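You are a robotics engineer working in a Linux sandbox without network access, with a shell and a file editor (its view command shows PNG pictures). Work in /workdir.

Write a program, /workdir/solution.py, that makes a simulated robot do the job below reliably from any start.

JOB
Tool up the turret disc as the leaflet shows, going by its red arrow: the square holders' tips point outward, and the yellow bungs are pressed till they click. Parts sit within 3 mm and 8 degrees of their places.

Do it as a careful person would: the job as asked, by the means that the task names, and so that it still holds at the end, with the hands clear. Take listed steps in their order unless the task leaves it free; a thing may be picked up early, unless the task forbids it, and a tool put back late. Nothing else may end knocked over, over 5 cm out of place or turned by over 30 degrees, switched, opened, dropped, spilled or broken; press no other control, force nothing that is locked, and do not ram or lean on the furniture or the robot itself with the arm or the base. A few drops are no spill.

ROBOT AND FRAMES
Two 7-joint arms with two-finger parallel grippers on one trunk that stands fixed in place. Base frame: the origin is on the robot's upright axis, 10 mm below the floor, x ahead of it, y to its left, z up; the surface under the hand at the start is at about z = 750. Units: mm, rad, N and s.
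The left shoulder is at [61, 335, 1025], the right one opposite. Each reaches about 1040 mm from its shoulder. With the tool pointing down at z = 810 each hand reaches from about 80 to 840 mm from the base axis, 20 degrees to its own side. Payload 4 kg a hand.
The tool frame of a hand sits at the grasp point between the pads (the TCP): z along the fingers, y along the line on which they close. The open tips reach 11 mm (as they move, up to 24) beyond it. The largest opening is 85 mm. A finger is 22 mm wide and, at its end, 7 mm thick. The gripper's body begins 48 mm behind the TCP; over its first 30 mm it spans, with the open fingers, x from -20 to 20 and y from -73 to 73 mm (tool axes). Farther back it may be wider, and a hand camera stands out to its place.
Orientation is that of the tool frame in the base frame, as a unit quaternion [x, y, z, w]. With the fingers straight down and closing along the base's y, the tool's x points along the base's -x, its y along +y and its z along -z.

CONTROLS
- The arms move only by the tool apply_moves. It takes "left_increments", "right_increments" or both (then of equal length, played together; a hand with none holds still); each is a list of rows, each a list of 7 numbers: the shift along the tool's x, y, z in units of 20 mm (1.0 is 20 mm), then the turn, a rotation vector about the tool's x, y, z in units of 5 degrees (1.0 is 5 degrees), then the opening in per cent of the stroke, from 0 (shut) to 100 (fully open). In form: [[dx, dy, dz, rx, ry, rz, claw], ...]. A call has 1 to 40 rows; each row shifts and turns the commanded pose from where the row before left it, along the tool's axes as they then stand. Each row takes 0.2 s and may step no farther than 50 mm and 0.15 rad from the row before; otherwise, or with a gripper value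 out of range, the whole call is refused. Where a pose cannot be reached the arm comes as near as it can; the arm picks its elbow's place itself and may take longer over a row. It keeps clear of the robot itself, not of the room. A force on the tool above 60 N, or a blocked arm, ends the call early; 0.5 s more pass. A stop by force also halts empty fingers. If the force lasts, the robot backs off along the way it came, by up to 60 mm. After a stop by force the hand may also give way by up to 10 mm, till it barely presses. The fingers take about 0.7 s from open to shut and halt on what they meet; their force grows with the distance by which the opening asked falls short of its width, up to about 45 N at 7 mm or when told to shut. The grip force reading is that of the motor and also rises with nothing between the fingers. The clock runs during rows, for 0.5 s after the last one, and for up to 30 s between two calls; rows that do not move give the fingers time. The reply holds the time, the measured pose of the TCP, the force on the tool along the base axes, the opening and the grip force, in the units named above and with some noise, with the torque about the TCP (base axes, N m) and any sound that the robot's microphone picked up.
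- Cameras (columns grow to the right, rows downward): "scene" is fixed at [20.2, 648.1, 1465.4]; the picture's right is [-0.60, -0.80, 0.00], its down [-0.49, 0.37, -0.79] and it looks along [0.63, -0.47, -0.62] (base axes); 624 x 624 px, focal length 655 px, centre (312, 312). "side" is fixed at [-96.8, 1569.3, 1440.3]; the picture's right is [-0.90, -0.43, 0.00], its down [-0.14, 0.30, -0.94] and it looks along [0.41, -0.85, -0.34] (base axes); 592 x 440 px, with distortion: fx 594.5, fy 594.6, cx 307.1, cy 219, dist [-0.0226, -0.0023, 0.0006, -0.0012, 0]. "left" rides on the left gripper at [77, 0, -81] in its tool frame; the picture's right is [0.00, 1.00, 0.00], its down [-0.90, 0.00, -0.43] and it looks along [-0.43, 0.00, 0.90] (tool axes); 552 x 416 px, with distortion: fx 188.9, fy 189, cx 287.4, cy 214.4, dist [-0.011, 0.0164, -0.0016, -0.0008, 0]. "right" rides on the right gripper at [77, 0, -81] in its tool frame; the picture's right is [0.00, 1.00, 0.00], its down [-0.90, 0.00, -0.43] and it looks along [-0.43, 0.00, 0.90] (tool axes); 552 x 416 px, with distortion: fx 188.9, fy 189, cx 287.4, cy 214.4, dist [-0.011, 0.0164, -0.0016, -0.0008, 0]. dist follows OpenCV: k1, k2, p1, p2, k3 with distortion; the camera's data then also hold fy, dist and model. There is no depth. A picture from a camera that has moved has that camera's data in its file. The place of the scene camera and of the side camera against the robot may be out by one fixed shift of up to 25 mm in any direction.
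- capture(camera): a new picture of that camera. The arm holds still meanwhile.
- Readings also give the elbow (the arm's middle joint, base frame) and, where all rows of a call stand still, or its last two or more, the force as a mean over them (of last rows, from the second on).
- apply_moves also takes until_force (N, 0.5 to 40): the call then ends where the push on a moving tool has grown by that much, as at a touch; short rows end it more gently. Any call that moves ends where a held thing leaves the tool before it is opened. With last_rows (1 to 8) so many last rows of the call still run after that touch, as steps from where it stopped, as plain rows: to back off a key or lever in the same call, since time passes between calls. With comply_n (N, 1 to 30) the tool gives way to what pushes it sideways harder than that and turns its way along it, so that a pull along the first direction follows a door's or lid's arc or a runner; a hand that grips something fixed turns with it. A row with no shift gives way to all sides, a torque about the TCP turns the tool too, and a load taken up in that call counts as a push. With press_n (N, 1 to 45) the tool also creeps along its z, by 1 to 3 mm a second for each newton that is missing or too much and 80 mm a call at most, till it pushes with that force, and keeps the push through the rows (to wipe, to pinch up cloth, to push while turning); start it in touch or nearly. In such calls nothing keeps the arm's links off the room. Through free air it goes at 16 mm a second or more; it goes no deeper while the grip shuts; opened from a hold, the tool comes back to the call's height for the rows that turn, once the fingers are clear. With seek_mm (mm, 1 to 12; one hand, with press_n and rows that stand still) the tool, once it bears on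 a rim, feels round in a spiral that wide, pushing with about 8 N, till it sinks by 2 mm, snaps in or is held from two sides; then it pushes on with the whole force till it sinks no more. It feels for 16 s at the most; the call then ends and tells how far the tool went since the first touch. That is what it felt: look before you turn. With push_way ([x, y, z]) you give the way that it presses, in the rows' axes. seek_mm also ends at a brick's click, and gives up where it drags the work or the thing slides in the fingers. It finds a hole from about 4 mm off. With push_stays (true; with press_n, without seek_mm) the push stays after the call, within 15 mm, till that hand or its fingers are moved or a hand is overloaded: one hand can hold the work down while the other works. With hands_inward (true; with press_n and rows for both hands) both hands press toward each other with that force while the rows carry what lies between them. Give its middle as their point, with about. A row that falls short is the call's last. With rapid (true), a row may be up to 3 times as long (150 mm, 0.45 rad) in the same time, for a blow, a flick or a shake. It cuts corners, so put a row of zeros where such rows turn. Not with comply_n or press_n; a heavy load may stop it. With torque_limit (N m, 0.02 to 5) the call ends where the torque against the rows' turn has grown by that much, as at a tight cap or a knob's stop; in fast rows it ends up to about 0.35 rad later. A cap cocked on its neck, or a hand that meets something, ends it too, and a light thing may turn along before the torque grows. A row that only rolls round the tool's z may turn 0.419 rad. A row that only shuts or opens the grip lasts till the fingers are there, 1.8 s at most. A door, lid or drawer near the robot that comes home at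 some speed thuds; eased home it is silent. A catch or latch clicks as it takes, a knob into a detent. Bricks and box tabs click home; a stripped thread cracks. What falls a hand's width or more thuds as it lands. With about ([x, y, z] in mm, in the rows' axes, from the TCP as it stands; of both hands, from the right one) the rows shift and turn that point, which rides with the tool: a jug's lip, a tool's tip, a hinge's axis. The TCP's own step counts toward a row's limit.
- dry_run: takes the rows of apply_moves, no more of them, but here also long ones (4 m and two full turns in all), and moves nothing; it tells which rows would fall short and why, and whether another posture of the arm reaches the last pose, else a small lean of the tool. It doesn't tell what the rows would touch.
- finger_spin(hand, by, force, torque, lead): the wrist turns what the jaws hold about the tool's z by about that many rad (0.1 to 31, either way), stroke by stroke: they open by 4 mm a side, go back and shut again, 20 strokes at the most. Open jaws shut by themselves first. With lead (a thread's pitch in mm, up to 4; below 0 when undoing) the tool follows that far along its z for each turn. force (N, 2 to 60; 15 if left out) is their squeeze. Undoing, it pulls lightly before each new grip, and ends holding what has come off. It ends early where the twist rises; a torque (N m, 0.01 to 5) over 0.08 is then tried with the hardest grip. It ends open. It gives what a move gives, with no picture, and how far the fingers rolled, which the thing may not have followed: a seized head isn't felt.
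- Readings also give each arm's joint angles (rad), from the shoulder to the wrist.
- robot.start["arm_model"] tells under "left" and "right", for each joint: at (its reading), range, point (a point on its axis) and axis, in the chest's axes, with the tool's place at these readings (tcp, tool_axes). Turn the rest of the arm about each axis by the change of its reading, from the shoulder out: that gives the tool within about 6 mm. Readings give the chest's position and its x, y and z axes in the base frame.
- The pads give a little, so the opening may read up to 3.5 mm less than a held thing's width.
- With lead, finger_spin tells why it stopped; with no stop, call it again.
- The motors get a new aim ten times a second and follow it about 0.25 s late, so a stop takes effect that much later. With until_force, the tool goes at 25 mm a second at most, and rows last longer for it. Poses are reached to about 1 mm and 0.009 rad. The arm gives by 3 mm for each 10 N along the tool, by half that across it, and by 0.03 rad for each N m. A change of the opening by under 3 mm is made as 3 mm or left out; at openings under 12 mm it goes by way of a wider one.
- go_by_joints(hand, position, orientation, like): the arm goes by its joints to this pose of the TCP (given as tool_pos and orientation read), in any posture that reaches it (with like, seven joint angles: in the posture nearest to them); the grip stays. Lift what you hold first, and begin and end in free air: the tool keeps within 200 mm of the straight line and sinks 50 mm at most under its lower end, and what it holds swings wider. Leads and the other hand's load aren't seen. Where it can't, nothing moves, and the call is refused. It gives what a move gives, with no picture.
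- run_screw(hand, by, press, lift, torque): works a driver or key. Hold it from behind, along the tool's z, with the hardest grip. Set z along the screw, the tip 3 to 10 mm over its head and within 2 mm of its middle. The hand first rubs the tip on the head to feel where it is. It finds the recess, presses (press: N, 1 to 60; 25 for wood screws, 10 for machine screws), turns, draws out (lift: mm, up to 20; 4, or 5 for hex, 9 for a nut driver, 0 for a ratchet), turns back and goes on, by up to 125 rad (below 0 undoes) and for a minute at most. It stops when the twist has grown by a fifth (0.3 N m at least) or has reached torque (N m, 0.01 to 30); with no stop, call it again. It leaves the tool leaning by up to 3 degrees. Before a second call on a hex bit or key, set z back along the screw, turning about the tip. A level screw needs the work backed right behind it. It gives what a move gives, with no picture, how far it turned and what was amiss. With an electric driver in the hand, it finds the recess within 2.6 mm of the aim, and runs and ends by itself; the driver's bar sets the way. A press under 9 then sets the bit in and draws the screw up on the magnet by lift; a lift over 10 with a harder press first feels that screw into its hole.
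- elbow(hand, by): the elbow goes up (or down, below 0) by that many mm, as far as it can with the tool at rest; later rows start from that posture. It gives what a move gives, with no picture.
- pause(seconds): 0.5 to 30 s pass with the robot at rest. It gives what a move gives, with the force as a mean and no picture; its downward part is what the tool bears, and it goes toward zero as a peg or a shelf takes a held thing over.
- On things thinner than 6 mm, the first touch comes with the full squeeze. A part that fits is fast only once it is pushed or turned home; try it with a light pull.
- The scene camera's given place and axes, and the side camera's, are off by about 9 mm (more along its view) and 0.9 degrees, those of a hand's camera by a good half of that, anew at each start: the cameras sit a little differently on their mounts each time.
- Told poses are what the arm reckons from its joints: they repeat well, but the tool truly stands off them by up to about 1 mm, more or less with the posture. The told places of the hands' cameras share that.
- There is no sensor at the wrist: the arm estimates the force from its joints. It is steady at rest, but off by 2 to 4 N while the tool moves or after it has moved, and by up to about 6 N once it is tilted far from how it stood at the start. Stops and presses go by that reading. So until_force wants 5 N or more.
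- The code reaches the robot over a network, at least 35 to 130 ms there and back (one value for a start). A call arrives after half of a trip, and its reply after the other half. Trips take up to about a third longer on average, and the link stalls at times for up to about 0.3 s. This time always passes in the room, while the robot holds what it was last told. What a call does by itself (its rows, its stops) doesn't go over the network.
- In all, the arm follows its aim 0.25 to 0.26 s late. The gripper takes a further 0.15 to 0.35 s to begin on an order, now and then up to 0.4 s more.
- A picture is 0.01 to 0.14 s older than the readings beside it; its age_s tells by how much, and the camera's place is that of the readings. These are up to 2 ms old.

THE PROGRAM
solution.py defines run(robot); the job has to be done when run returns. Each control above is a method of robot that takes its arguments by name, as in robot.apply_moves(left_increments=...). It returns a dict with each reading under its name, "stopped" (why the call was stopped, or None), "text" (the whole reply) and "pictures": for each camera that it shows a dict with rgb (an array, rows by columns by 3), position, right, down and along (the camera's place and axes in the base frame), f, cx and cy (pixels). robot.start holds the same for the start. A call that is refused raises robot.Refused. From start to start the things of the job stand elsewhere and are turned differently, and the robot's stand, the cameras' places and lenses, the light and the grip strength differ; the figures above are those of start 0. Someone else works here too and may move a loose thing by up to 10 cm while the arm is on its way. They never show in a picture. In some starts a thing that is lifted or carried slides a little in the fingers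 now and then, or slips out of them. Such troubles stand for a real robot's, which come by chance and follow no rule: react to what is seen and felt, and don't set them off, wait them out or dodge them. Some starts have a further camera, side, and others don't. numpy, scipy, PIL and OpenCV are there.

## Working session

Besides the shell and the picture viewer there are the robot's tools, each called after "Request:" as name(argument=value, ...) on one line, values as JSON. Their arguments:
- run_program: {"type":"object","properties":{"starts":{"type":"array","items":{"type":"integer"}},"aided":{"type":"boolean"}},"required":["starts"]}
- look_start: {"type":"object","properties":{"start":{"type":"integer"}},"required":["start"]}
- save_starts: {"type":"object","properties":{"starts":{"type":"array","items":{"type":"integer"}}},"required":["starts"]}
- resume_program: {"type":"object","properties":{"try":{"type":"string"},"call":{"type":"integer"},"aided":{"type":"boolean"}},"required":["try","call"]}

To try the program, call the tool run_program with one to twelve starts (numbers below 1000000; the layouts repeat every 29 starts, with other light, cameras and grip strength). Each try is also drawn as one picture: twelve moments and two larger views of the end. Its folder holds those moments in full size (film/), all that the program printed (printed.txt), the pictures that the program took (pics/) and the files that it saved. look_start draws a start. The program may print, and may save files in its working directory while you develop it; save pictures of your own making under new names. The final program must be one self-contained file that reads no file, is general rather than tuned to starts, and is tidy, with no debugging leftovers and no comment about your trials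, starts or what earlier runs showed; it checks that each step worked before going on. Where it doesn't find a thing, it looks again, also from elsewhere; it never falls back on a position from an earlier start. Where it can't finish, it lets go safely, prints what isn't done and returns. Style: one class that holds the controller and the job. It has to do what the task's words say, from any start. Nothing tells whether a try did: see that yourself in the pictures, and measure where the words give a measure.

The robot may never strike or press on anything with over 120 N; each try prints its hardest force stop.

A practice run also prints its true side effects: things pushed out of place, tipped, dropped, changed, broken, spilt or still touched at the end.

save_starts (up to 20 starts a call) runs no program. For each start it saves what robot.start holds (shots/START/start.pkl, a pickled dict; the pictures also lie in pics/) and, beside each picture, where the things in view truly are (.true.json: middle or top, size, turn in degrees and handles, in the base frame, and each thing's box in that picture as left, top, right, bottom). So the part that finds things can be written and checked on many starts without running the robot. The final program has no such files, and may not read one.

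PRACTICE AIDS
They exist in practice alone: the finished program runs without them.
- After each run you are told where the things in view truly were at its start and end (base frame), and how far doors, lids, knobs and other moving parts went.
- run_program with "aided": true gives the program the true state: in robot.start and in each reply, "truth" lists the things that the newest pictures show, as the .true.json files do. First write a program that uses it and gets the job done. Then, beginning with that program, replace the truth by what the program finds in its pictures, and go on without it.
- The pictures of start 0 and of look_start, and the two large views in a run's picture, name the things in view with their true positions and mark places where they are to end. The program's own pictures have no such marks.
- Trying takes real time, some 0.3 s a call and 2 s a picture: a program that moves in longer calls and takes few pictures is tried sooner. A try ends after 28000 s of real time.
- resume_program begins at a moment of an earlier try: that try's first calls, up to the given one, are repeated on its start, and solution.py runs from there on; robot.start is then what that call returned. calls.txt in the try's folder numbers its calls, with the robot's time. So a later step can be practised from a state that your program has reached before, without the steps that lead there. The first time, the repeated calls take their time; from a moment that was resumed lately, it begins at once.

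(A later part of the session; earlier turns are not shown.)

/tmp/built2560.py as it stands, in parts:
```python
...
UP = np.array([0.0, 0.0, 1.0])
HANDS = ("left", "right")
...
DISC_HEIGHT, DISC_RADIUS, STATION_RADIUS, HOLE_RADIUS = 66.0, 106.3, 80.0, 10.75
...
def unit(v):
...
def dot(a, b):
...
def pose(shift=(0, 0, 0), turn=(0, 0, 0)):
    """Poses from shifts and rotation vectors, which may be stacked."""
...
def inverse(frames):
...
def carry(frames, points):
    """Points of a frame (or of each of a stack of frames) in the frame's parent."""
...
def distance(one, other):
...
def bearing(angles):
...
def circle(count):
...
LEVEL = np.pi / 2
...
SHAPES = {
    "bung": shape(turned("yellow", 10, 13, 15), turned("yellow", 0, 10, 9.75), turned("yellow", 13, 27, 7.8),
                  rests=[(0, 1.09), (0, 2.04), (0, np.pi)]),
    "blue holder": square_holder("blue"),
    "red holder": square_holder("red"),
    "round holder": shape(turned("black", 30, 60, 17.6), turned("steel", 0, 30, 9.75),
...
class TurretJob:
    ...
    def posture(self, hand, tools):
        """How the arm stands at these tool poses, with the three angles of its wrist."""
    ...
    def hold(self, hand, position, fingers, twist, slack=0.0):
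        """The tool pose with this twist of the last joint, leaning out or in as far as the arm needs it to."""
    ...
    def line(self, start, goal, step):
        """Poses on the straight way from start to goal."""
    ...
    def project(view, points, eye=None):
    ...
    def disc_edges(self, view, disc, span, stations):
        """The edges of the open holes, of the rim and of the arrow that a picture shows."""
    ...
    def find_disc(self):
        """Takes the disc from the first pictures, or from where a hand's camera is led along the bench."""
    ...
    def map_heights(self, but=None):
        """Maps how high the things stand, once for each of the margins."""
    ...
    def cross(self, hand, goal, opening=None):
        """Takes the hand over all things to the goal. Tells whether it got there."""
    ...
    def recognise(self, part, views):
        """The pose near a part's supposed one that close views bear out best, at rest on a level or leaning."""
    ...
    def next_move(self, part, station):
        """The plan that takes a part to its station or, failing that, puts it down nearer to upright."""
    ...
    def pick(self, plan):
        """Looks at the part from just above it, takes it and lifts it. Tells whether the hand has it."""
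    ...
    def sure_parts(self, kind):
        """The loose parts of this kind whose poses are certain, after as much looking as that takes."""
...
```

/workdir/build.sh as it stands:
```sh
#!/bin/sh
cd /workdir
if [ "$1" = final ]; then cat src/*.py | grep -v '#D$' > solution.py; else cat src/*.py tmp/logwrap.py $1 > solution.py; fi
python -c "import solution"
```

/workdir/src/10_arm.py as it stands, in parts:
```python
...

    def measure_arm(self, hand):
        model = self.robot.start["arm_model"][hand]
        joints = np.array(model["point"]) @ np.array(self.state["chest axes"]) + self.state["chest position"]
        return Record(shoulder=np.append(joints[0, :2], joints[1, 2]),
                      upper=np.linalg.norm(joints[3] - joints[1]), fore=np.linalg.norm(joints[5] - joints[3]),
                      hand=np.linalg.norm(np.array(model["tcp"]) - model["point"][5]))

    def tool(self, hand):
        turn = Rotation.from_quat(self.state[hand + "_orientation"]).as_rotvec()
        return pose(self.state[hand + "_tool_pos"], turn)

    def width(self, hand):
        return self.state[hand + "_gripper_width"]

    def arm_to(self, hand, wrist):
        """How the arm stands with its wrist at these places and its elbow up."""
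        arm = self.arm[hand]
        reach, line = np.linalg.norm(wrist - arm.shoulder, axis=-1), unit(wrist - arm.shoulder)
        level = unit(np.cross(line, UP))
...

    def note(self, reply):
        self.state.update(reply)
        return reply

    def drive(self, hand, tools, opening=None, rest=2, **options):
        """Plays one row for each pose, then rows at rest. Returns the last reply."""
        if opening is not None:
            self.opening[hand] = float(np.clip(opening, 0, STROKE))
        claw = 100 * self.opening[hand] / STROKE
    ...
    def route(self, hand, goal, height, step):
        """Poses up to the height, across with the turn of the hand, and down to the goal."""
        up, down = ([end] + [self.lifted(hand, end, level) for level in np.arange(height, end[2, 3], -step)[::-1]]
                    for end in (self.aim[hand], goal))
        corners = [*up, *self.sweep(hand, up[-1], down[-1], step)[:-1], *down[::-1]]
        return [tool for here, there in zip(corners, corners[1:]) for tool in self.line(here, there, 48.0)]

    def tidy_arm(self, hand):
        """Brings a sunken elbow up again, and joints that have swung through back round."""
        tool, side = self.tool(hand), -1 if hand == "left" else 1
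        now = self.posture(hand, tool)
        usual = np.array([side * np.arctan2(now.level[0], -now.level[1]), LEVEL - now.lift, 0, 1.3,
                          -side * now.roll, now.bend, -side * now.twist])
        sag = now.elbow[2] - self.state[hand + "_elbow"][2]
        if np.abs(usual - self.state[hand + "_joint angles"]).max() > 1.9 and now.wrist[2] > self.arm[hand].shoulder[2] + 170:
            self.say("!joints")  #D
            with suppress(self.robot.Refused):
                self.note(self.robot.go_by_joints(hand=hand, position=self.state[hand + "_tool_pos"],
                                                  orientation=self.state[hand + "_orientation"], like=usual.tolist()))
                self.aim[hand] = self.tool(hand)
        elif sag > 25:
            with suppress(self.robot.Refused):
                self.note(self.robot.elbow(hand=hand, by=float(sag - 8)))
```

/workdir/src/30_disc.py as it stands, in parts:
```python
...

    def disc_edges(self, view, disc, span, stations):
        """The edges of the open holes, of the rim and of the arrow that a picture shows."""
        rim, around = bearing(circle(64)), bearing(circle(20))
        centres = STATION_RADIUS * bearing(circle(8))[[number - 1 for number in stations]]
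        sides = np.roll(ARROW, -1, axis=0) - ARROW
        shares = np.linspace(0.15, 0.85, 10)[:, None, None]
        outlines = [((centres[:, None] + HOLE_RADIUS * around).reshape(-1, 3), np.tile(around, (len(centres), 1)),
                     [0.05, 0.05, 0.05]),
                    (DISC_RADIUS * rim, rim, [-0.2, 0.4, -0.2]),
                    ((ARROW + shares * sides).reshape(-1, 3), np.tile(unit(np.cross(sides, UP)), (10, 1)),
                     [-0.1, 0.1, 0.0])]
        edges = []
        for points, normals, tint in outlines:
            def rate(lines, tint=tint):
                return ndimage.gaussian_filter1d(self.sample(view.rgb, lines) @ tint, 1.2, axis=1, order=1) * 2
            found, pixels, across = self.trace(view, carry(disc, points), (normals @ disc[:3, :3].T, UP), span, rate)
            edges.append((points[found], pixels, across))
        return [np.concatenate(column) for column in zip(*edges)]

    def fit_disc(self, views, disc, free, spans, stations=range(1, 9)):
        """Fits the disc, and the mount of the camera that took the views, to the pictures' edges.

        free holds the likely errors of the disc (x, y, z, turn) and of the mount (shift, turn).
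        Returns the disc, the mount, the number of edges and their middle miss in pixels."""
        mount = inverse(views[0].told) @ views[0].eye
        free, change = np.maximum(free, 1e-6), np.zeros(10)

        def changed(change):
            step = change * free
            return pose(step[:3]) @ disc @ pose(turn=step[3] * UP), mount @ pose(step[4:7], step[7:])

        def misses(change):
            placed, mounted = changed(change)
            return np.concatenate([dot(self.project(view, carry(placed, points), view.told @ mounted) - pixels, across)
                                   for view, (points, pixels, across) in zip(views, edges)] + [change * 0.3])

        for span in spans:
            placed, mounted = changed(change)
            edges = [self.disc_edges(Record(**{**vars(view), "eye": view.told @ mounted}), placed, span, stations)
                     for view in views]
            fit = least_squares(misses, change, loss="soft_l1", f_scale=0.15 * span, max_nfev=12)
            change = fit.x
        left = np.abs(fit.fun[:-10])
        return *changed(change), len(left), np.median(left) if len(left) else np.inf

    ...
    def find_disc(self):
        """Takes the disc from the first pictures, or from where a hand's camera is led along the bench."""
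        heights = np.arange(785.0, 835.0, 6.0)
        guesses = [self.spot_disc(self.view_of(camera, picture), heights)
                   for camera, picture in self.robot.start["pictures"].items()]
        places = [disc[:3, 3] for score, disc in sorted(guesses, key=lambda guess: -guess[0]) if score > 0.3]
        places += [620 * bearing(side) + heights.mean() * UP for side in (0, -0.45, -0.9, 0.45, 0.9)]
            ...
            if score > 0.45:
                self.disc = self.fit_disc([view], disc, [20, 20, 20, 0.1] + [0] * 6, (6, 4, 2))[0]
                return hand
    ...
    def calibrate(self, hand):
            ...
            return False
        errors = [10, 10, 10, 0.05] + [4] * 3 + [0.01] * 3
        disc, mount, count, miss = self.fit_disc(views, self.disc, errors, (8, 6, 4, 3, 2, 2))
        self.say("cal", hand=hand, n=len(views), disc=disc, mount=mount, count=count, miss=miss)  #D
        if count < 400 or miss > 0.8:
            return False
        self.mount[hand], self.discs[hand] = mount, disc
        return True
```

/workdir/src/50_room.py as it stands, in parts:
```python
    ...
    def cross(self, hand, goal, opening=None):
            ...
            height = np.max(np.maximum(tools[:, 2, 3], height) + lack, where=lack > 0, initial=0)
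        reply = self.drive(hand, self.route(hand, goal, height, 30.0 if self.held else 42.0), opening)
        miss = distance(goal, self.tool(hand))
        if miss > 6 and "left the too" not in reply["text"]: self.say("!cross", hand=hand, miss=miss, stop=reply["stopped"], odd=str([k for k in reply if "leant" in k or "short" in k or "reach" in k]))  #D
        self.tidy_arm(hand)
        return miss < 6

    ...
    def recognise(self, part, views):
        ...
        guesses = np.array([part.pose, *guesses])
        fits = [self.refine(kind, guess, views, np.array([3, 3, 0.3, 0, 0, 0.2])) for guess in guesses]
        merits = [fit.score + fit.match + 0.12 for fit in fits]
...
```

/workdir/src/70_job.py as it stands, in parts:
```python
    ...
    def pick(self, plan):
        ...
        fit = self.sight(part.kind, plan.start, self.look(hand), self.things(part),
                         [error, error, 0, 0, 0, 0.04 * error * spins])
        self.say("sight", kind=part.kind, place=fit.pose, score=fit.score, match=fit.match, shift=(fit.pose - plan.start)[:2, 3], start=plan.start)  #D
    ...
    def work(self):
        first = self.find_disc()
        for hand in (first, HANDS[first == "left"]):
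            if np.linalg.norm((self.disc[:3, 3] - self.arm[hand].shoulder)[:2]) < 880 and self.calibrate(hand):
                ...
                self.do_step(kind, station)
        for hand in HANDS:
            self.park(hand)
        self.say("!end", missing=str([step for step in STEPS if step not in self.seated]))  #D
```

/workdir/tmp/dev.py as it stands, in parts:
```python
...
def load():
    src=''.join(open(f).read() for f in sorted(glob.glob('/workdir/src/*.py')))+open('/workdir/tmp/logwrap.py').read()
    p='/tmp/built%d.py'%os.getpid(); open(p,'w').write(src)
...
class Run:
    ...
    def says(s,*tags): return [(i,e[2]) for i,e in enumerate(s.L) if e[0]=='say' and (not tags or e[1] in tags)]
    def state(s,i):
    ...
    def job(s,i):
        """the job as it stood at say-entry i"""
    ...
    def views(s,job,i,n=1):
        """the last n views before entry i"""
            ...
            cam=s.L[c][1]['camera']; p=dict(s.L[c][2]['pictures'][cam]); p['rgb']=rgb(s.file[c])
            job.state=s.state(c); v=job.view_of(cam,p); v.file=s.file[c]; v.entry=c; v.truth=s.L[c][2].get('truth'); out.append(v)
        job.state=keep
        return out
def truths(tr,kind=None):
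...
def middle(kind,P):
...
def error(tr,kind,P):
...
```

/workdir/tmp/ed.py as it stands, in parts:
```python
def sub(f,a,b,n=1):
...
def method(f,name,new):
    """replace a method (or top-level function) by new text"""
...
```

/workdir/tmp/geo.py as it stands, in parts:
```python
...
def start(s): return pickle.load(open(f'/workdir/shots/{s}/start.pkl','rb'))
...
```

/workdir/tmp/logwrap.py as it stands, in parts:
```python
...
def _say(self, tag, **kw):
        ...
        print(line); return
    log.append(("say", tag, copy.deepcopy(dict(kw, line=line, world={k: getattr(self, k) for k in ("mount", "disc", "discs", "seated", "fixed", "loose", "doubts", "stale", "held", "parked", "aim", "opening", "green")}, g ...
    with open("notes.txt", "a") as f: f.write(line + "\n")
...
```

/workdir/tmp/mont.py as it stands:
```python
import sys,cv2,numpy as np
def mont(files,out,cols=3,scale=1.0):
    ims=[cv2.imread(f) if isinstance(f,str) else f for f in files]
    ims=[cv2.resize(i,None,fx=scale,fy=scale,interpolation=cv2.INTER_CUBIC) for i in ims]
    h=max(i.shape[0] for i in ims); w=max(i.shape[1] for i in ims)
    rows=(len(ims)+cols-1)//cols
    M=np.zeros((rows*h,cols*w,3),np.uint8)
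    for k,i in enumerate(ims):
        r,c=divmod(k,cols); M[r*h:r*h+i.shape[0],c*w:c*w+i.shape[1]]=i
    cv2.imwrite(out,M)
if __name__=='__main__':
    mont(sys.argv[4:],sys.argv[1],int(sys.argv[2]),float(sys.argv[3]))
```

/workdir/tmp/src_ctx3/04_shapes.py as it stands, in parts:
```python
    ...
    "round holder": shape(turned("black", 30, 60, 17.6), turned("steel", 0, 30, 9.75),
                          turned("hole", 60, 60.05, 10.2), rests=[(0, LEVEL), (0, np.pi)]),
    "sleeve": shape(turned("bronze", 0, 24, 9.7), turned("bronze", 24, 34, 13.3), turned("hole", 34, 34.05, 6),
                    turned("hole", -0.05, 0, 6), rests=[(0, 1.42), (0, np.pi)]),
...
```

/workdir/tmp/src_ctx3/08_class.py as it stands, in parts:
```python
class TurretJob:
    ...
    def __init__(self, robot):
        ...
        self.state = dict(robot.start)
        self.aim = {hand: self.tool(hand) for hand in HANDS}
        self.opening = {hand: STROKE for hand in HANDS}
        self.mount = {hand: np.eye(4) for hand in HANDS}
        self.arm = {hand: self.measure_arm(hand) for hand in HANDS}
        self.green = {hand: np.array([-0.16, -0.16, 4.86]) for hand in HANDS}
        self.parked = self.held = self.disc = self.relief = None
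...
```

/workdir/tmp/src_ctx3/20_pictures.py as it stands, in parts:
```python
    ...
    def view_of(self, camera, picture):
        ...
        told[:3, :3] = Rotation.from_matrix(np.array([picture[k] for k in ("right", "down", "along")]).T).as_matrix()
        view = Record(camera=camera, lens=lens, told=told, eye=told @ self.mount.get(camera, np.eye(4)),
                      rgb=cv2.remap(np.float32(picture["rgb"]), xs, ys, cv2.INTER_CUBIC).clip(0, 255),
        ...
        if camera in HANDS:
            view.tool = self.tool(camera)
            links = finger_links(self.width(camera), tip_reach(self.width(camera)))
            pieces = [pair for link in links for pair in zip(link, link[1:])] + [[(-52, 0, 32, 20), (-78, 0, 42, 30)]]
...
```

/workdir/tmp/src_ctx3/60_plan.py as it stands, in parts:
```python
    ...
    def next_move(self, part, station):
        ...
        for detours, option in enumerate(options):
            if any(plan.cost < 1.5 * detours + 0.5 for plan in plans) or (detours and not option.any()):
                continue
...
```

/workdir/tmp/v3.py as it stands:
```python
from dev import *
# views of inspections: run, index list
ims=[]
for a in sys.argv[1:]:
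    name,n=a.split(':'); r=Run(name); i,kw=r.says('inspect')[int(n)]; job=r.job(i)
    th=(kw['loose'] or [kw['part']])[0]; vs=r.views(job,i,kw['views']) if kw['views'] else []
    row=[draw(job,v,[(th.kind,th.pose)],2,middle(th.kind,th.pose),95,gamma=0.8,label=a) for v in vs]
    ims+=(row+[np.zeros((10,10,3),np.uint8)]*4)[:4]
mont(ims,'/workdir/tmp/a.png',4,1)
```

```bash
cd /workdir/tmp; cat > e.py <<'EOF'
from ed import *
method('10','measure_arm','''
    def measure_arm(self, hand):
        model, chest = self.robot.start["arm_model"][hand], np.array(self.state["chest axes"])
        joints = np.array(model["point"]) @ chest + self.state["chest position"]
        return Record(shoulder=np.append(joints[0, :2], joints[1, 2]),
                      upper=np.linalg.norm(joints[3] - joints[1]), fore=np.linalg.norm(joints[5] - joints[3]),
                      hand=np.linalg.norm(np.array(model["tcp"]) - model["point"][5]),
                      joints=joints, axes=unit(np.array(model["axis"]) @ chest), at=np.array(model["at"]),
                      offsets=np.zeros(7), bias=np.eye(4))

    def screws(self, hand):
        """How the hand shifts and turns with each joint, as the arm stands now."""
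        arm, frame, rows = self.arm[hand], np.eye(4), []
        for joint, axis, turn in zip(arm.joints, arm.axes, self.state[hand + "_joint angles"] - arm.at):
            rows.append([*np.cross(carry(frame, joint)[0], frame[:3, :3] @ axis), *frame[:3, :3] @ axis])
            frame = frame @ pose(joint, turn * axis) @ pose(-joint)
        return np.array(rows)
''')
method('10','tool','''
    def tool(self, hand):
        """The tool's pose, corrected for the offsets in the joints' readings."""
        turn = Rotation.from_quat(self.state[hand + "_orientation"]).as_rotvec()
        return self.arm[hand].bias @ pose(self.state[hand + "_tool_pos"], turn)
''')
method('10','note','''
    def note(self, reply):
        self.state.update(reply)
        for hand, arm in self.arm.items():
            bias = pose(*np.split(arm.offsets @ self.screws(hand), 2))
            self.aim[hand], arm.bias = bias @ inverse(arm.bias) @ self.aim[hand], bias
        return reply
''')
method('10','tidy_arm','''
    def tidy_arm(self, hand):
        """Brings a sunken elbow up again, and joints that have swung through back round."""
        tool, side = self.tool(hand), -1 if hand == "left" else 1
        tool = self.hold(hand, tool[:3, 3], tool[:3, 2], np.clip(self.posture(hand, tool).twist, -2.6, 2.6))
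        now = self.posture(hand, tool)
        usual = np.array([side * np.arctan2(now.level[0], -now.level[1]), LEVEL - now.lift, 0, 1.3,
                          -side * now.roll, now.bend, -side * now.twist])
        sag = now.elbow[2] - self.state[hand + "_elbow"][2]
        with suppress(self.robot.Refused):
            if (np.abs(usual - self.state[hand + "_joint angles"]).max() > 1.4
                    and tool[2, 3] > self.arm[hand].shoulder[2] - 80):
                self.say("!joints")  #D
                self.note(self.robot.go_by_joints(hand=hand, position=tool[:3, 3].tolist(), like=usual.tolist(),
                                                  orientation=Rotation.from_matrix(tool[:3, :3]).as_quat().tolist()))
                self.aim[hand] = self.tool(hand)
            elif sag > 25:
                self.note(self.robot.elbow(hand=hand, by=float(sag - 8)))
''')
sub('10','self.line(here, there, 48.0)','self.line(here, there, 44.0)')
sub('50','30.0 if self.held else 42.0','30.0 if self.held else 40.0')
sub('50','miss > 6 and','miss > 10 and'); sub('50','return miss < 6','return miss < 10')
sub('08','''        self.aim = {hand: self.tool(hand) for hand in HANDS}\n''','')
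sub('08','''        self.green =''','''        self.aim = {hand: self.tool(hand) for hand in HANDS}\n        self.green =''')
sub('20','eye=told @ self.mount.get(camera, np.eye(4)),','eye=told,')
sub('20','''            view.tool = self.tool(camera)
''','''            view.tool, view.screws = self.tool(camera), self.screws(camera)
            view.eye = self.arm[camera].bias @ told @ self.mount[camera]
''')
method('30','fit_disc','''
    def fit_disc(self, views, disc, free, spans):
        """Fits the disc, the camera's mount and the joints' offsets to the edges in the views of one hand.

        free holds the likely errors of the disc (x, y, z, turn), of the mount (shift, turn) and of the joints."""
        change = np.zeros(len(free))

        def changed(change):
            step = change * free
            mount = pose(step[4:7], step[7:10])
            return Record(disc=pose(step[:3]) @ disc @ pose(turn=step[3] * UP), mount=mount, offsets=step[10:],
                          eyes=[pose(*np.split(step[10:] @ view.screws, 2)) @ view.told @ mount for view in views])

        def gaps(fit):
            return np.concatenate([dot(self.project(view, carry(fit.disc, points), eye) - pixels, across)
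                                   for view, eye, (points, pixels, across) in zip(views, fit.eyes, edges)])

        for span in spans:
            fit = changed(change)
            edges = [self.disc_edges(Record(**{**vars(view), "eye": eye}), fit.disc, span)
                     for view, eye in zip(views, fit.eyes)]
            change = least_squares(lambda change: np.append(gaps(changed(change)), 0.3 * change), change,
                                   loss="soft_l1", f_scale=0.15 * span, max_nfev=12).x
        fit = changed(change)
        fit.gaps = np.abs(gaps(fit))
        return fit
''')
sub('30','def disc_edges(self, view, disc, span, stations):','def disc_edges(self, view, disc, span):')
sub('30','The edges of the open holes,','The edges of the holes,')
sub('30','bearing(circle(8))[[number - 1 for number in stations]]','bearing(circle(8))')
sub('30','[20, 20, 20, 0.1] + [0] * 6, (6, 4, 2))[0]','[20, 20, 20, 0.1] + [0] * 13, (6, 4, 2)).disc')
sub('30','''        errors = [10, 10, 10, 0.05] + [4] * 3 + [0.01] * 3
        disc, mount, count, miss = self.fit_disc(views, self.disc, errors, (8, 6, 4, 3, 2, 2))
        self.say("cal", hand=hand, n=len(views), disc=disc, mount=mount, count=count, miss=miss)  #D
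        if count < 400 or miss > 0.8:
            return False
        self.mount[hand], self.discs[hand] = mount, disc
''','''        errors = [10, 10, 10, 0.05] + [4] * 3 + [0.01] * 3 + [0.0007] * 7
        fit = self.fit_disc(views, self.disc, errors, (8, 6, 4, 3, 2, 2))
        self.say("cal", hand=hand, n=len(views), disc=fit.disc, mount=fit.mount, offsets=fit.offsets * 1000, count=len(fit.gaps), miss=np.median(fit.gaps))  #D
        if len(fit.gaps) < 400 or np.median(fit.gaps) > 0.8:
            return False
        self.mount[hand], self.discs[hand], self.arm[hand].offsets = fit.mount, fit.disc, fit.offsets
        self.note({})
''')
sub('70','''        first = self.find_disc()
''','''        for hand in HANDS:
            self.tidy_arm(hand)
        first = self.find_disc()
''')
sub('70','''0.04 * error * spins])''','''0.04 * error * spins], (0, 1, 5)[:2 + spins])''')
sub('50','np.array([3, 3, 0.3, 0, 0, 0.2])','np.array([3, 3, 1, 0, 0, 0.2])')
sub('04','rests=[(0, LEVEL), (0, np.pi)]),\n    "sleeve"','rests=[(0, LEVEL), (0, 1.4), (0, np.pi)]),\n    "sleeve"')
EOF
python e.py
python - <<'EOF'
s=open('logwrap.py').read(); s=s.replace('("mount", "disc",','("arm", "mount", "disc",'); open('logwrap.py','w').write(s)
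s=open('dev.py').read()
s=s.replace("job.state=s.state(c); v=","job.state=s.state(c); job.note({}); v=").replace("        job.state=keep\n","        job.state=keep; job.note({})\n"); open('dev.py','w').write(s)
EOF
python - <<'EOF'
from dev import *
r=Run('016_start8'); i,kw=r.says('cal')[0]; job=r.job(i); vs=r.views(job,i,7)
fit=job.fit_disc(vs,kw['disc'],[10, 10, 10, 0.05] + [4] * 3 + [0.01] * 3 + [0.0007] * 7,(8,6,4,3,2,2)); print(fit.offsets*1000,np.median(fit.gaps),fit.disc[:3,3])
i,kw=r.says('inspect')[0]; job=r.job(i); job.arm['right'].offsets=fit.offsets; job.mount['right']=fit.mount; job.disc=fit.disc; vs=r.views(job,i,4)
old=job.refine
def ref(k,p,v,f,*a):
    o=old(k,p,v,f,*a); print(f[2],middle(k,p),middle(k,o.pose),'%.2f %.2f tilt %.0f'%(o.score,o.match,np.degrees(np.arccos(o.pose[2,2].clip(-1,1))))); return o
job.refine=ref; print(job.bench)
job.recognise(kw['part'],vs)
EOF
```

```text
[ 0.05 -3.37  9.55 -0.84 -4.39 -2.56  0.  ] 0.19044844160455598 [661.48 -91.79 799.58]
733.5789989341379
1.0 [ 442.48 -336.6   746.05] [ 444.87 -338.43  746.79] 0.84 0.72 tilt 0
1.0 [ 444.75 -338.76  747.08] [ 445.01 -338.5   747.33] 0.84 0.74 tilt 0
1.0 [ 446.08 -338.35  747.08] [ 445.44 -338.52  746.12] 0.81 0.59 tilt 180
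1.0 [ 444.61 -339.01  746.73] [ 443.84 -339.21  746.64] 0.73 0.46 tilt 117
1.0 [ 445.08 -339.82  748.5 ] [ 445.56 -340.13  748.15] 0.67 0.49 tilt 62
3.0 [ 445.1  -339.25  746.8 ] [ 445.05 -338.57  747.76] 0.83 0.80 tilt 5
3.0 [ 444.86 -338.74  747.08] [ 445.09 -338.43  747.79] 0.84 0.82 tilt 1
3.0 [ 444.83 -338.3   743.91] [ 445.07 -338.15  744.45] 0.83 0.74 tilt 173
3.0 [ 445.19 -338.93  743.84] [ 445.06 -338.6   744.32] 0.84 0.72 tilt 178
3.0 [ 445.07 -339.28  747.32] [ 445.11 -338.56  747.89] 0.83 0.81 tilt 5
```

```bash
cd /workdir/tmp; cat > e.py <<'EOF'
from ed import *
sub('60','''if any(plan.cost < 1.5 * detours + 0.5 for plan in plans) or (detours and not option.any()):''','''if any(plan.cost < 1.5 * detours + 0.5 for plan in plans) or not (option.any() if detours else station):''')
method('70','do_step','''
    def walled_in(self, plan):
        """The plan that moves aside a part which could not be gripped any more after the given plan, or None."""
        step = plan.part.kind, plan.station
        for part in self.loose:
            if plan.station and part.sure and part is not plan.part and distance(part.pose, plan.goal) < 140:
                self.seated[step] = Record(kind=plan.part.kind, pose=plan.goal)
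                later = self.next_move(part, None)
                del self.seated[step]
                now = None if later and later.cost < 3.5 else self.next_move(part, None)
                if now and (not later or now.cost < later.cost - 1):
                    self.say("!aside", kind=part.kind, now=now.cost, later=later and later.cost)  #D
                    return now
        return None

    def on_disc(self, part):
        points = carry(inverse(self.disc) @ part.pose, SHAPES[part.kind].corners)
        return np.any((np.linalg.norm(points[:, :2], axis=1) < DISC_RADIUS + 15) & (points[:, 2] > 0))

    def do_step(self, kind, station):
        for _ in range(12):
            moves = [self.next_move(part, station) for part in self.sure_parts(kind)]
            plan = min(filter(None, moves), key=lambda plan: (not self.on_disc(plan.part), plan.cost), default=None)
            if not plan:
                self.say("!noplan", kind=kind, parts=len(moves))  #D
                return False
            plan = self.walled_in(plan) or plan
            self.say("plan", kind=plan.part.kind, station=plan.station, hand=plan.hand, cost=plan.cost, tilts=np.degrees(np.arccos([plan.start[2, 2].clip(-1, 1), plan.goal[2, 2].clip(-1, 1), -(plan.start @ plan.grasp)[2, 2].clip(-1, 1), -(plan.goal @ plan.grasp)[2, 2].clip(-1, 1)])), plan=plan)  #D
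            if self.pick(plan):
                (self.seat_part if plan.station else self.put_down)(plan)
            self.map_heights()
            if (kind, station) in self.seated:
                return True
        return False
''')
EOF
python e.py; cd ..; ./build.sh tmp/inject.py
```

```text
(no output)
```

Request:
run_program(starts=[8,12,13,16,17,20], aided=true)

```text
start 8: the program ran to its end; ended at 1135 s after 475 calls; force stops 0; side effects: tu countersink on the floor; picture: runs/017_start8/film.png
truly, at the start (base frame, mm): roughing holder middle [635.0, 311.0, 763.0], turned 94.0 degrees; finishing holder middle [573.0, 101.0, 771.0], turned 148.0 degrees; round holder middle [778.0, 246.0, 764.0], turned 63.0 degrees; reducing sleeve middle [777.0, -137.0, 751.0], turned -155.0 degrees; coated drill middle [620.0, -343.0, 789.0], turned -114.0 degrees; round holder middle [710.0, 113.0, 764.0], turned -147.0 degrees; reducing sleeve middle [546.0, -266.0, 751.0], turned -163.0 degrees; countersink middle [511.0, -125.0, 771.0], turned 166.0 degrees; round holder middle [815.0, -52.0, 772.0], turned -88.0 degrees; reducing sleeve middle [696.0, -292.0, 751.0], turned 0.0 degrees; reamer middle [576.0, -444.0, 794.0], turned -114.0 degrees; station bung middle [493.0, -206.0, 748.0], turned -1.0 degrees; station bung middle [623.0, -238.0, 748.0], turned 127.0 degrees; station bung middle [446.0, -338.0, 748.0], turned 147.0 degrees; drill block middle [598.0, -393.0, 749.0], turned -114.0 degrees; short nylon block middle [601.0, 125.0, 753.0], turned -122.0 degrees
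truly, at the end (base frame, mm): roughing holder middle [572.0, -69.0, 799.0], turned 167.0 degrees; finishing holder middle [750.0, -110.0, 799.0], turned -13.0 degrees; round holder middle [593.0, -132.0, 800.0], turned 12.0 degrees; reducing sleeve middle [777.0, -137.0, 751.0], turned -155.0 degrees; coated drill middle [593.0, -132.0, 854.0], turned 28.0 degrees; round holder middle [704.0, -157.0, 800.0], turned -150.0 degrees; reducing sleeve middle [704.0, -157.0, 823.0], turned -146.0 degrees; countersink middle [698.0, -482.0, 4.0], turned 89.0 degrees; round holder middle [680.0, -12.0, 800.0], turned -66.0 degrees; reducing sleeve middle [593.0, -132.0, 823.0], turned 13.0 degrees; reamer middle [576.0, -444.0, 794.0], turned -114.0 degrees; station bung middle [619.0, -22.0, 804.0], turned 27.0 degrees; station bung middle [729.0, -48.0, 804.0], turned 115.0 degrees; station bung middle [643.0, -168.0, 804.0], turned 164.0 degrees; drill block middle [598.0, -393.0, 749.0], turned -114.0 degrees
!lost t=302 c124 kind=blue holder width=0.000 z=175.56
!cross t=421 c176 hand=right miss=10.83 stop=None odd=[]
!lost t=486 c197 kind=blue holder width=0.000 z=173.83
!noplan t=840 c342 kind=sleeve parts=1
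!lost t=867 c353 kind=drill width=0.000 z=222.19
!lost t=1066 c437 kind=countersink width=0.000 z=263.61
!noplan t=1126 c474 kind=countersink parts=1
!end t=1135 c475 missing=[('sleeve', 7), ('countersink', 4), ('reamer', 7)]

start 12: the program ran to its end; ended at 1291 s after 596 calls; force stops 0; side effects: none; picture: runs/017_start12/film.png
truly, at the start (base frame, mm): roughing holder middle [435.0, 180.0, 776.0], turned -72.0 degrees; finishing holder middle [514.0, 30.0, 776.0], turned -176.0 degrees; round holder middle [488.0, 352.0, 777.0], turned -53.0 degrees; reducing sleeve middle [569.0, -229.0, 764.0], turned 26.0 degrees; coated drill middle [799.0, -181.0, 802.0], turned -75.0 degrees; round holder middle [742.0, 262.0, 785.0], turned -85.0 degrees; reducing sleeve middle [506.0, -238.0, 764.0], turned 142.0 degrees; countersink middle [841.0, -86.0, 784.0], turned 117.0 degrees; round holder middle [637.0, 151.0, 777.0], turned -161.0 degrees; reducing sleeve middle [558.0, -139.0, 764.0], turned 102.0 degrees; reamer middle [827.0, -287.0, 807.0], turned -75.0 degrees; station bung middle [728.0, -217.0, 761.0], turned 170.0 degrees; station bung middle [548.0, -289.0, 761.0], turned -168.0 degrees; station bung middle [575.0, -414.0, 761.0], turned -52.0 degrees; short nylon block middle [521.0, 184.0, 766.0], turned -81.0 degrees; long nylon block middle [742.0, 262.0, 766.0], turned -85.0 degrees
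truly, at the end (base frame, mm): roughing holder middle [565.0, -61.0, 812.0], turned -171.0 degrees; finishing holder middle [746.0, -32.0, 812.0], turned 9.0 degrees; round holder middle [721.0, -93.0, 813.0], turned 50.0 degrees; reducing sleeve middle [721.0, -93.0, 836.0], turned 51.0 degrees; coated drill middle [609.0, -112.0, 867.0], turned -64.0 degrees; round holder middle [609.0, -112.0, 813.0], turned -110.0 degrees; reducing sleeve middle [609.0, -112.0, 836.0], turned 155.0 degrees; countersink middle [721.0, -93.0, 854.0], turned 126.0 degrees; round holder middle [643.0, 32.0, 813.0], turned 79.0 degrees; reducing sleeve middle [642.0, 32.0, 836.0], turned -169.0 degrees; reamer middle [766.0, -150.0, 755.0], turned -13.0 degrees; station bung middle [590.0, 0.0, 817.0], turned 93.0 degrees; station bung middle [702.0, 18.0, 817.0], turned -147.0 degrees; station bung middle [669.0, -125.0, 817.0], turned -14.0 degrees
!joints t=0 c0 
!lost t=343 c152 kind=bung width=0.000 z=182.56
!lost t=437 c202 kind=bung width=0.000 z=151.87
!lost t=654 c299 kind=round holder width=0.000 z=185.37
!lost t=816 c372 kind=round holder width=0.000 z=131.84
!lost t=1013 c462 kind=sleeve width=0.000 z=187.73
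!lost t=1214 c558 kind=reamer width=0.000 z=187.91
!noplan t=1280 c595 kind=reamer parts=1
!end t=1291 c596 missing=[('reamer', 7)]

start 13: the program ran to its end; ended at 5203 s after 2488 calls; force stops 0; side effects: tu round2 on the floor; picture: runs/017_start13/film.png
truly, at the start (base frame, mm): roughing holder middle [605.0, 73.0, 773.0], turned 169.0 degrees; finishing holder middle [481.0, -27.0, 765.0], turned 104.0 degrees; round holder middle [672.0, 170.0, 766.0], turned -128.0 degrees; reducing sleeve middle [461.0, -202.0, 753.0], turned 154.0 degrees; coated drill middle [674.0, -444.0, 790.0], turned -96.0 degrees; round holder middle [694.0, 70.0, 766.0], turned -3.0 degrees; reducing sleeve middle [570.0, -510.0, 753.0], turned 92.0 degrees; countersink middle [771.0, -423.0, 773.0], turned 9.0 degrees; round holder middle [663.0, -63.0, 766.0], turned 18.0 degrees; reducing sleeve middle [715.0, -645.0, 753.0], turned -156.0 degrees; reamer middle [662.0, -553.0, 796.0], turned -96.0 degrees; station bung middle [463.0, -293.0, 749.0], turned -104.0 degrees; station bung middle [562.0, -412.0, 749.0], turned -74.0 degrees; station bung middle [445.0, -469.0, 749.0], turned 179.0 degrees; short nylon block middle [609.0, 36.0, 755.0], turned -101.0 degrees; long nylon block middle [758.0, 37.0, 755.0], turned 79.0 degrees
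truly, at the end (base frame, mm): roughing holder middle [554.0, -204.0, 801.0], turned 168.0 degrees; finishing holder middle [559.0, 193.0, 765.0], turned 165.0 degrees; round holder middle [649.0, -47.0, 754.0], turned -81.0 degrees; reducing sleeve middle [579.0, -266.0, 825.0], turned 144.0 degrees; coated drill middle [579.0, -266.0, 855.0], turned -86.0 degrees; round holder middle [578.0, -266.0, 802.0], turned 22.0 degrees; reducing sleeve middle [692.0, -298.0, 812.0], turned -125.0 degrees; countersink middle [771.0, -423.0, 773.0], turned 9.0 degrees; round holder middle [483.0, -460.0, 13.0], turned -95.0 degrees; reducing sleeve middle [691.0, -290.0, 839.0], turned 57.0 degrees; reamer middle [663.0, -553.0, 796.0], turned -96.0 degrees; station bung middle [533.0, -241.0, 751.0], turned -68.0 degrees; station bung middle [710.0, -176.0, 805.0], turned 64.0 degrees; station bung middle [629.0, -300.0, 805.0], turned -159.0 degrees; drill block middle [669.0, -499.0, 751.0], turned -96.0 degrees
!lost t=202 c90 kind=bung width=0.000 z=176.63
!noplan t=432 c199 kind=bung parts=1
!lost t=458 c211 kind=blue holder width=0.000 z=167.62
!lost t=554 c259 kind=blue holder width=0.000 z=166.32
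!lost t=698 c328 kind=blue holder width=0.000 z=101.44
!lost t=1129 c513 kind=red holder width=0.000 z=179.05
!seek t=1236 c562 kind=red holder off=-1.0 -2.7 17.3 clicked=False stop=): it sank and bears again, or is held fro
!lost t=1294 c587 kind=round holder width=0.000 z=180.94
!noplan t=2134 c1025 kind=round holder parts=0
!lost t=2182 c1049 kind=sleeve width=0.000 z=212.31
!lost t=2663 c1288 kind=sleeve width=0.000 z=111.23
!lost t=3256 c1566 kind=sleeve width=0.000 z=236.21
!lost t=3570 c1710 kind=sleeve width=0.000 z=43.91
!lost t=3798 c1823 kind=sleeve width=0.000 z=187.89
!lost t=4094 c1963 kind=sleeve width=0.000 z=105.51
!lost t=4368 c2093 kind=sleeve width=0.000 z=97.90
!lost t=4663 c2230 kind=sleeve width=0.000 z=150.28
!noplan t=5161 c2473 kind=sleeve parts=0
!end t=5203 c2488 missing=[('bung', 8), ('blue holder', 5), ('round holder', 7), ('sleeve', 4), ('sleeve', 7), ('countersink', 4), ('reamer', 7)]

start 16: the program ran to its end; ended at 1622 s after 744 calls; force stops 0; side effects: none; picture: runs/017_start16/film.png
truly, at the start (base frame, mm): roughing holder middle [576.0, 383.0, 769.0], turned 65.0 degrees; finishing holder middle [632.0, 271.0, 777.0], turned 156.0 degrees; round holder middle [711.0, 448.0, 770.0], turned 96.0 degrees; reducing sleeve middle [445.0, -274.0, 757.0], turned 43.0 degrees; coated drill middle [723.0, -164.0, 795.0], turned -97.0 degrees; round holder middle [790.0, 354.0, 778.0], turned -92.0 degrees; reducing sleeve middle [617.0, -384.0, 757.0], turned -7.0 degrees; countersink middle [746.0, -105.0, 777.0], turned 125.0 degrees; round holder middle [684.0, 172.0, 770.0], turned 24.0 degrees; reducing sleeve middle [452.0, -194.0, 757.0], turned -2.0 degrees; reamer middle [710.0, -273.0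, 800.0], turned -97.0 degrees; station bung middle [531.0, 15.0, 754.0], turned 72.0 degrees; station bung middle [611.0, -131.0, 754.0], turned 154.0 degrees; station bung middle [553.0, -196.0, 754.0], turned 170.0 degrees; short nylon block middle [657.0, 298.0, 759.0], turned -114.0 degrees
truly, at the end (base frame, mm): roughing holder middle [581.0, 60.0, 805.0], turned 172.0 degrees; finishing holder middle [762.0, 33.0, 805.0], turned -8.0 degrees; round holder middle [683.0, 125.0, 806.0], turned -101.0 degrees; reducing sleeve middle [607.0, -1.0, 829.0], turned 69.0 degrees; coated drill middle [607.0, -1.0, 860.0], turned -42.0 degrees; round holder middle [719.0, -18.0, 806.0], turned -166.0 degrees; reducing sleeve middle [719.0, -18.0, 829.0], turned 27.0 degrees; countersink middle [746.0, -105.0, 777.0], turned 125.0 degrees; round holder middle [607.0, -1.0, 806.0], turned 62.0 degrees; reducing sleeve middle [683.0, 125.0, 829.0], turned 26.0 degrees; reamer middle [737.0, -271.0, 800.0], turned -97.0 degrees; station bung middle [735.0, 94.0, 810.0], turned 117.0 degrees; station bung middle [623.0, 110.0, 810.0], turned -9.0 degrees; station bung middle [659.0, -33.0, 810.0], turned 174.0 degrees
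!lost t=212 c91 kind=bung width=0.000 z=179.75
!lost t=508 c226 kind=blue holder width=0.000 z=170.96
!lost t=673 c301 kind=round holder width=0.000 z=187.10
!lost t=1019 c453 kind=drill width=0.000 z=224.45
!lost t=1104 c497 kind=drill width=0.000 z=91.96
!lost t=1217 c553 kind=drill width=0.000 z=232.67
!noplan t=1594 c736 kind=countersink parts=1
!noplan t=1613 c743 kind=reamer parts=1
!end t=1622 c744 missing=[('countersink', 4), ('reamer', 7)]

start 17: the program ran to its end; ended at 1870 s after 832 calls; force stops 0; side effects: none; picture: runs/017_start17/film.png
truly, at the start (base frame, mm): roughing holder middle [536.0, 332.0, 780.0], turned -173.0 degrees; finishing holder middle [471.0, 269.0, 772.0], turned -99.0 degrees; round holder middle [554.0, 414.0, 773.0], turned 86.0 degrees; reducing sleeve middle [627.0, -103.0, 760.0], turned 66.0 degrees; coated drill middle [773.0, -149.0, 797.0], turned -114.0 degrees; round holder middle [627.0, 337.0, 773.0], turned -148.0 degrees; reducing sleeve middle [680.0, -92.0, 760.0], turned -155.0 degrees; countersink middle [848.0, -101.0, 780.0], turned -66.0 degrees; round holder middle [796.0, 132.0, 773.0], turned -7.0 degrees; reducing sleeve middle [625.0, -250.0, 760.0], turned -144.0 degrees; reamer middle [729.0, -249.0, 803.0], turned -114.0 degrees; station bung middle [532.0, -41.0, 756.0], turned -4.0 degrees; station bung middle [560.0, -242.0, 756.0], turned 35.0 degrees; station bung middle [543.0, -319.0, 756.0], turned 173.0 degrees; short nylon block middle [551.0, 298.0, 762.0], turned -83.0 degrees; long nylon block middle [707.0, 342.0, 762.0], turned -83.0 degrees
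truly, at the end (base frame, mm): roughing holder middle [584.0, 50.0, 808.0], turned -173.0 degrees; finishing holder middle [766.0, 72.0, 808.0], turned 7.0 degrees; round holder middle [-108.0, 157.0, 62.0], turned 121.0 degrees; reducing sleeve middle [738.0, 11.0, 832.0], turned 60.0 degrees; coated drill middle [625.0, -2.0, 862.0], turned -90.0 degrees; round holder middle [625.0, -2.0, 809.0], turned 179.0 degrees; reducing sleeve middle [680.0, -92.0, 760.0], turned -155.0 degrees; countersink middle [738.0, 11.0, 850.0], turned 27.0 degrees; round holder middle [738.0, 11.0, 809.0], turned -70.0 degrees; reducing sleeve middle [625.0, -2.0, 832.0], turned -114.0 degrees; reamer middle [729.0, -249.0, 803.0], turned -113.0 degrees; station bung middle [724.0, 124.0, 812.0], turned 82.0 degrees; station bung middle [684.0, -18.0, 812.0], turned -1.0 degrees; station bung middle [612.0, 111.0, 812.0], turned -11.0 degrees; short nylon block middle [552.0, 306.0, 762.0], turned -83.0 degrees
!lost t=235 c107 kind=bung width=0.000 z=126.56
!lost t=385 c176 kind=bung width=0.000 z=147.85
!lost t=591 c261 kind=bung width=0.000 z=169.76
!lost t=784 c348 kind=blue holder width=0.000 z=168.32
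!lost t=995 c444 kind=round holder width=0.000 z=169.35
!lost t=1124 c507 kind=round holder width=0.000 z=117.21
!lost t=1716 c760 kind=countersink width=0.000 z=219.37
!end t=1870 c832 missing=[('round holder', 7), ('sleeve', 7), ('reamer', 7)]

start 20: the program ran to its end; ended at 1446 s after 634 calls; force stops 0; side effects: none; picture: runs/017_start20/film.png
truly, at the start (base frame, mm): roughing holder middle [500.0, 318.0, 782.0], turned -178.0 degrees; finishing holder middle [630.0, 216.0, 774.0], turned 65.0 degrees; round holder middle [728.0, 420.0, 783.0], turned -87.0 degrees; reducing sleeve middle [584.0, -161.0, 762.0], turned -71.0 degrees; coated drill middle [727.0, -168.0, 799.0], turned -109.0 degrees; round holder middle [823.0, 265.0, 775.0], turned -146.0 degrees; reducing sleeve middle [794.0, -331.0, 762.0], turned -53.0 degrees; countersink middle [749.0, -107.0, 782.0], turned 75.0 degrees; round holder middle [725.0, 193.0, 775.0], turned 18.0 degrees; reducing sleeve middle [486.0, -327.0, 762.0], turned 121.0 degrees; reamer middle [691.0, -272.0, 805.0], turned -109.0 degrees; station bung middle [527.0, -76.0, 758.0], turned 55.0 degrees; station bung middle [508.0, -268.0, 758.0], turned -75.0 degrees; station bung middle [560.0, -269.0, 758.0], turned 93.0 degrees; short nylon block middle [513.0, 283.0, 764.0], turned -88.0 degrees; drill block middle [709.0, -220.0, 760.0], turned -109.0 degrees
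truly, at the end (base frame, mm): roughing holder middle [571.0, 56.0, 810.0], turned 180.0 degrees; finishing holder middle [754.0, 54.0, 810.0], turned 0.0 degrees; round holder middle [663.0, 135.0, 811.0], turned -51.0 degrees; reducing sleeve middle [605.0, -1.0, 834.0], turned -55.0 degrees; coated drill middle [605.0, -1.0, 864.0], turned 16.0 degrees; round holder middle [719.0, -2.0, 811.0], turned 139.0 degrees; reducing sleeve middle [719.0, -2.0, 834.0], turned -19.0 degrees; countersink middle [719.0, -2.0, 852.0], turned 86.0 degrees; round holder middle [605.0, -1.0, 811.0], turned -53.0 degrees; reducing sleeve middle [664.0, 135.0, 834.0], turned -147.0 degrees; reamer middle [664.0, 135.0, 870.0], turned -69.0 degrees; station bung middle [662.0, -25.0, 814.0], turned 60.0 degrees; station bung middle [615.0, -397.0, 758.0], turned -68.0 degrees; station bung middle [719.0, 111.0, 815.0], turned -166.0 degrees; short nylon block middle [507.0, 282.0, 764.0], turned -84.0 degrees
!lost t=203 c91 kind=bung width=0.000 z=178.55
!width t=327 c148 width=16.00 want=19.50
!lost t=779 c309 kind=round holder width=0.000 z=186.43
!lost t=1107 c460 kind=drill width=0.000 z=223.41
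!lost t=1195 c508 kind=drill width=0.000 z=105.19
!lost t=1290 c557 kind=drill width=0.000 z=187.06
!end t=1446 c634 missing=[('bung', 8)]
```

```bash
cd /workdir/tmp; cat > s2.py <<'EOF'
from dev import *
# inspections against the truth
for name in sys.argv[1:]:
  for d in sorted(glob.glob('/workdir/runs/'+name)):
    r=Run(d); out=[]; good=rej=0
    for n,(i,kw) in enumerate(r.says('inspect')):
        if not kw['loose']: out.append('%d noviews'%n); continue
        tr=[t for c in [c for c in r.caps if c<i][-kw['views']:] for t in truths(r.L[c][2].get('truth'))]
        th=kw['loose'][0]; e,t=error(tr,th.kind,th.pose); tilt=np.degrees(np.arccos(np.clip(th.pose[2,2],-1,1))); e=np.linalg.norm(e)
        e0=np.linalg.norm(error(tr,th.kind,kw['part'].pose)[0])
        ok=e<3.5 and abs(tilt-t.get('tilt',0))<10; acc=th.score+th.match>0.75
        if ok and acc: good+=1
        elif not acc and not e0<50: rej+=1
        else: out.append('%d %s %s %.2f+%.2f e=%.0f/%.0f tilt %.0f/%s'%(n,'ACC' if acc else 'rej',th.kind[:5],th.score,th.match,e,e0,tilt,t.get('tilt')))
    print(r.name,'good',good,'rejected',rej,'|','; '.join(out[:14]))
EOF
python s2.py '017*'; grep -A12 'bung station=8' ../runs/017_start20/notes.txt | grep -v '^--' | cut -c1-130 | head -40
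```

```text
017_start12 good 8 rejected 1 | 
017_start13 good 35 rejected 25 | 3 ACC bung 0.82+0.64 e=3/3 tilt 31/150; 18 rej round 0.27+0.40 e=1/3 tilt 90/90; 19 rej round 0.27+0.35 e=1/3 tilt 90/90; 21 rej round 0.27+0.42 e=1/3 tilt 90/90; 28 ACC sleev 0.86+0.81 e=nan/nan tilt 180/None; 29 ACC sleev 0.85+0.76 e=nan/nan tilt 180/None; 31 ACC sleev 0.86+0.79 e=nan/nan tilt 180/None
017_start16 good 9 rejected 7 | 10 rej count 0.30+0.38 e=2/2 tilt 0/0; 14 rej count 0.31+0.36 e=2/2 tilt 0/0; 18 ACC count 0.53+0.45 e=145/130 tilt 24/0; 19 ACC reame 0.43+0.49 e=255/210 tilt 15/0
017_start17 good 11 rejected 1 | 9 ACC round 0.34+0.68 e=nan/nan tilt 180/None; 10 rej round 0.20+0.26 e=33/34 tilt 180/0; 12 ACC round 0.55+0.33 e=30/58 tilt 177/0; 13 ACC round 0.45+0.35 e=30/30 tilt 177/0; 14 ACC round 0.45+0.38 e=30/30 tilt 177/0; 15 ACC round 0.44+0.38 e=30/30 tilt 177/0; 16 ACC round 0.63+0.29 e=29/30 tilt 175/0; 17 ACC round 0.66+0.27 e=29/29 tilt 175/0; 18 ACC round 0.67+0.24 e=29/29 tilt 175/0; 19 ACC round 0.69+0.25 e=29/29 tilt 175/0; 20 ACC round 0.67+0.28 e=29/29 tilt 175/0; 21 ACC round 0.69+0.33 e=28/29 tilt 175/0; 22 ACC round 0.68+0.31 e=28/28 tilt 175/0
017_start20 good 4 rejected 0 | 0 ACC bung 0.95+0.72 e=2/4 tilt 180/0; 1 ACC bung 0.96+0.66 e=2/2 tilt 180/0; 2 ACC bung 0.95+0.67 e=2/2 tilt 180/0; 3 ACC bung 0.96+0.70 e=2/2 tilt 180/0; 4 ACC bung 0.96+0.73 e=2/2 tilt 180/0; 5 ACC bung 0.96+0.71 e=2/2 tilt 180/0; 6 ACC bung 0.95+0.68 e=2/2 tilt 180/0; 7 ACC bung 0.96+0.67 e=2/2 tilt 180/0; 8 ACC bung 0.96+0.68 e=2/2 tilt 180/0; 9 ACC bung 0.96+0.68 e=2/2 tilt 180/0; 10 ACC bung 0.96+0.68 e=2/2 tilt 180/0; 11 ACC bung 0.96+0.69 e=2/2 tilt 180/0; 12 ACC round 0.50+0.82 e=nan/nan tilt 180/None
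017_start8 good 5 rejected 0 | 5 ACC count 0.42+0.54 e=802/793 tilt 27/84
```

```bash
cd /workdir/tmp; cat > r1.py <<'EOF'
from dev import *
for a in sys.argv[1:]:
    name,n=a.split(':'); r=Run(name); i,kw=r.says('inspect')[int(n)]; job=r.job(i); vs=r.views(job,i,kw['views'])
    old=job.refine
    def ref(k,p,v,f,*a):
        o=old(k,p,v,f,*a); print(f[2],middle(k,p),middle(k,o.pose),'%.2f %.2f tilt %.0f'%(o.score,o.match,np.degrees(np.arccos(o.pose[2,2].clip(-1,1))))); return o
    job.refine=ref; print(a,job.bench)
    job.recognise(kw['part'],vs)
EOF
python r1.py 017_start20:1; python v3.py 017_start20:1 017_start13:18 017_start16:10 017_start17:14; python - <<'EOF'
import cv2
im=cv2.imread('a.png'); cv2.imwrite('a.png',cv2.resize(im,None,fx=0.75,fy=0.75,interpolation=cv2.INTER_AREA))
EOF
```

```text
017_start20:1 744.0215639263951
1.0 [ 613.22 -396.7   757.23] [ 613.15 -396.89  757.17] 0.96 0.66 tilt 180
1.0 [ 613.22 -396.79  757.52] [ 612.78 -396.82  758.18] 0.94 0.55 tilt 0
1.0 [ 613.5  -396.85  757.52] [ 613.17 -396.87  757.36] 0.96 0.65 tilt 180
1.0 [ 612.25 -396.49  757.17] [ 612.08 -396.31  757.66] 0.75 0.41 tilt 117
1.0 [ 613.45 -397.48  758.94] [ 613.18 -398.22  759.03] 0.73 0.41 tilt 62
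3.0 [ 613.45 -396.73  756.04] [ 613.38 -396.92  756.8 ] 0.95 0.66 tilt 176
3.0 [ 613.45 -396.72  759.51] [ 613.12 -396.88  760.39] 0.96 0.67 tilt 2
3.0 [ 613.26 -396.85  756.34] [ 612.87 -396.98  757.13] 0.95 0.67 tilt 175
3.0 [ 613.28 -397.15  756.09] [ 613.29 -397.14  756.74] 0.95 0.71 tilt 176
3.0 [ 613.22 -396.63  760.  ] [ 613.07 -396.98  760.5 ] 0.95 0.70 tilt 2
```

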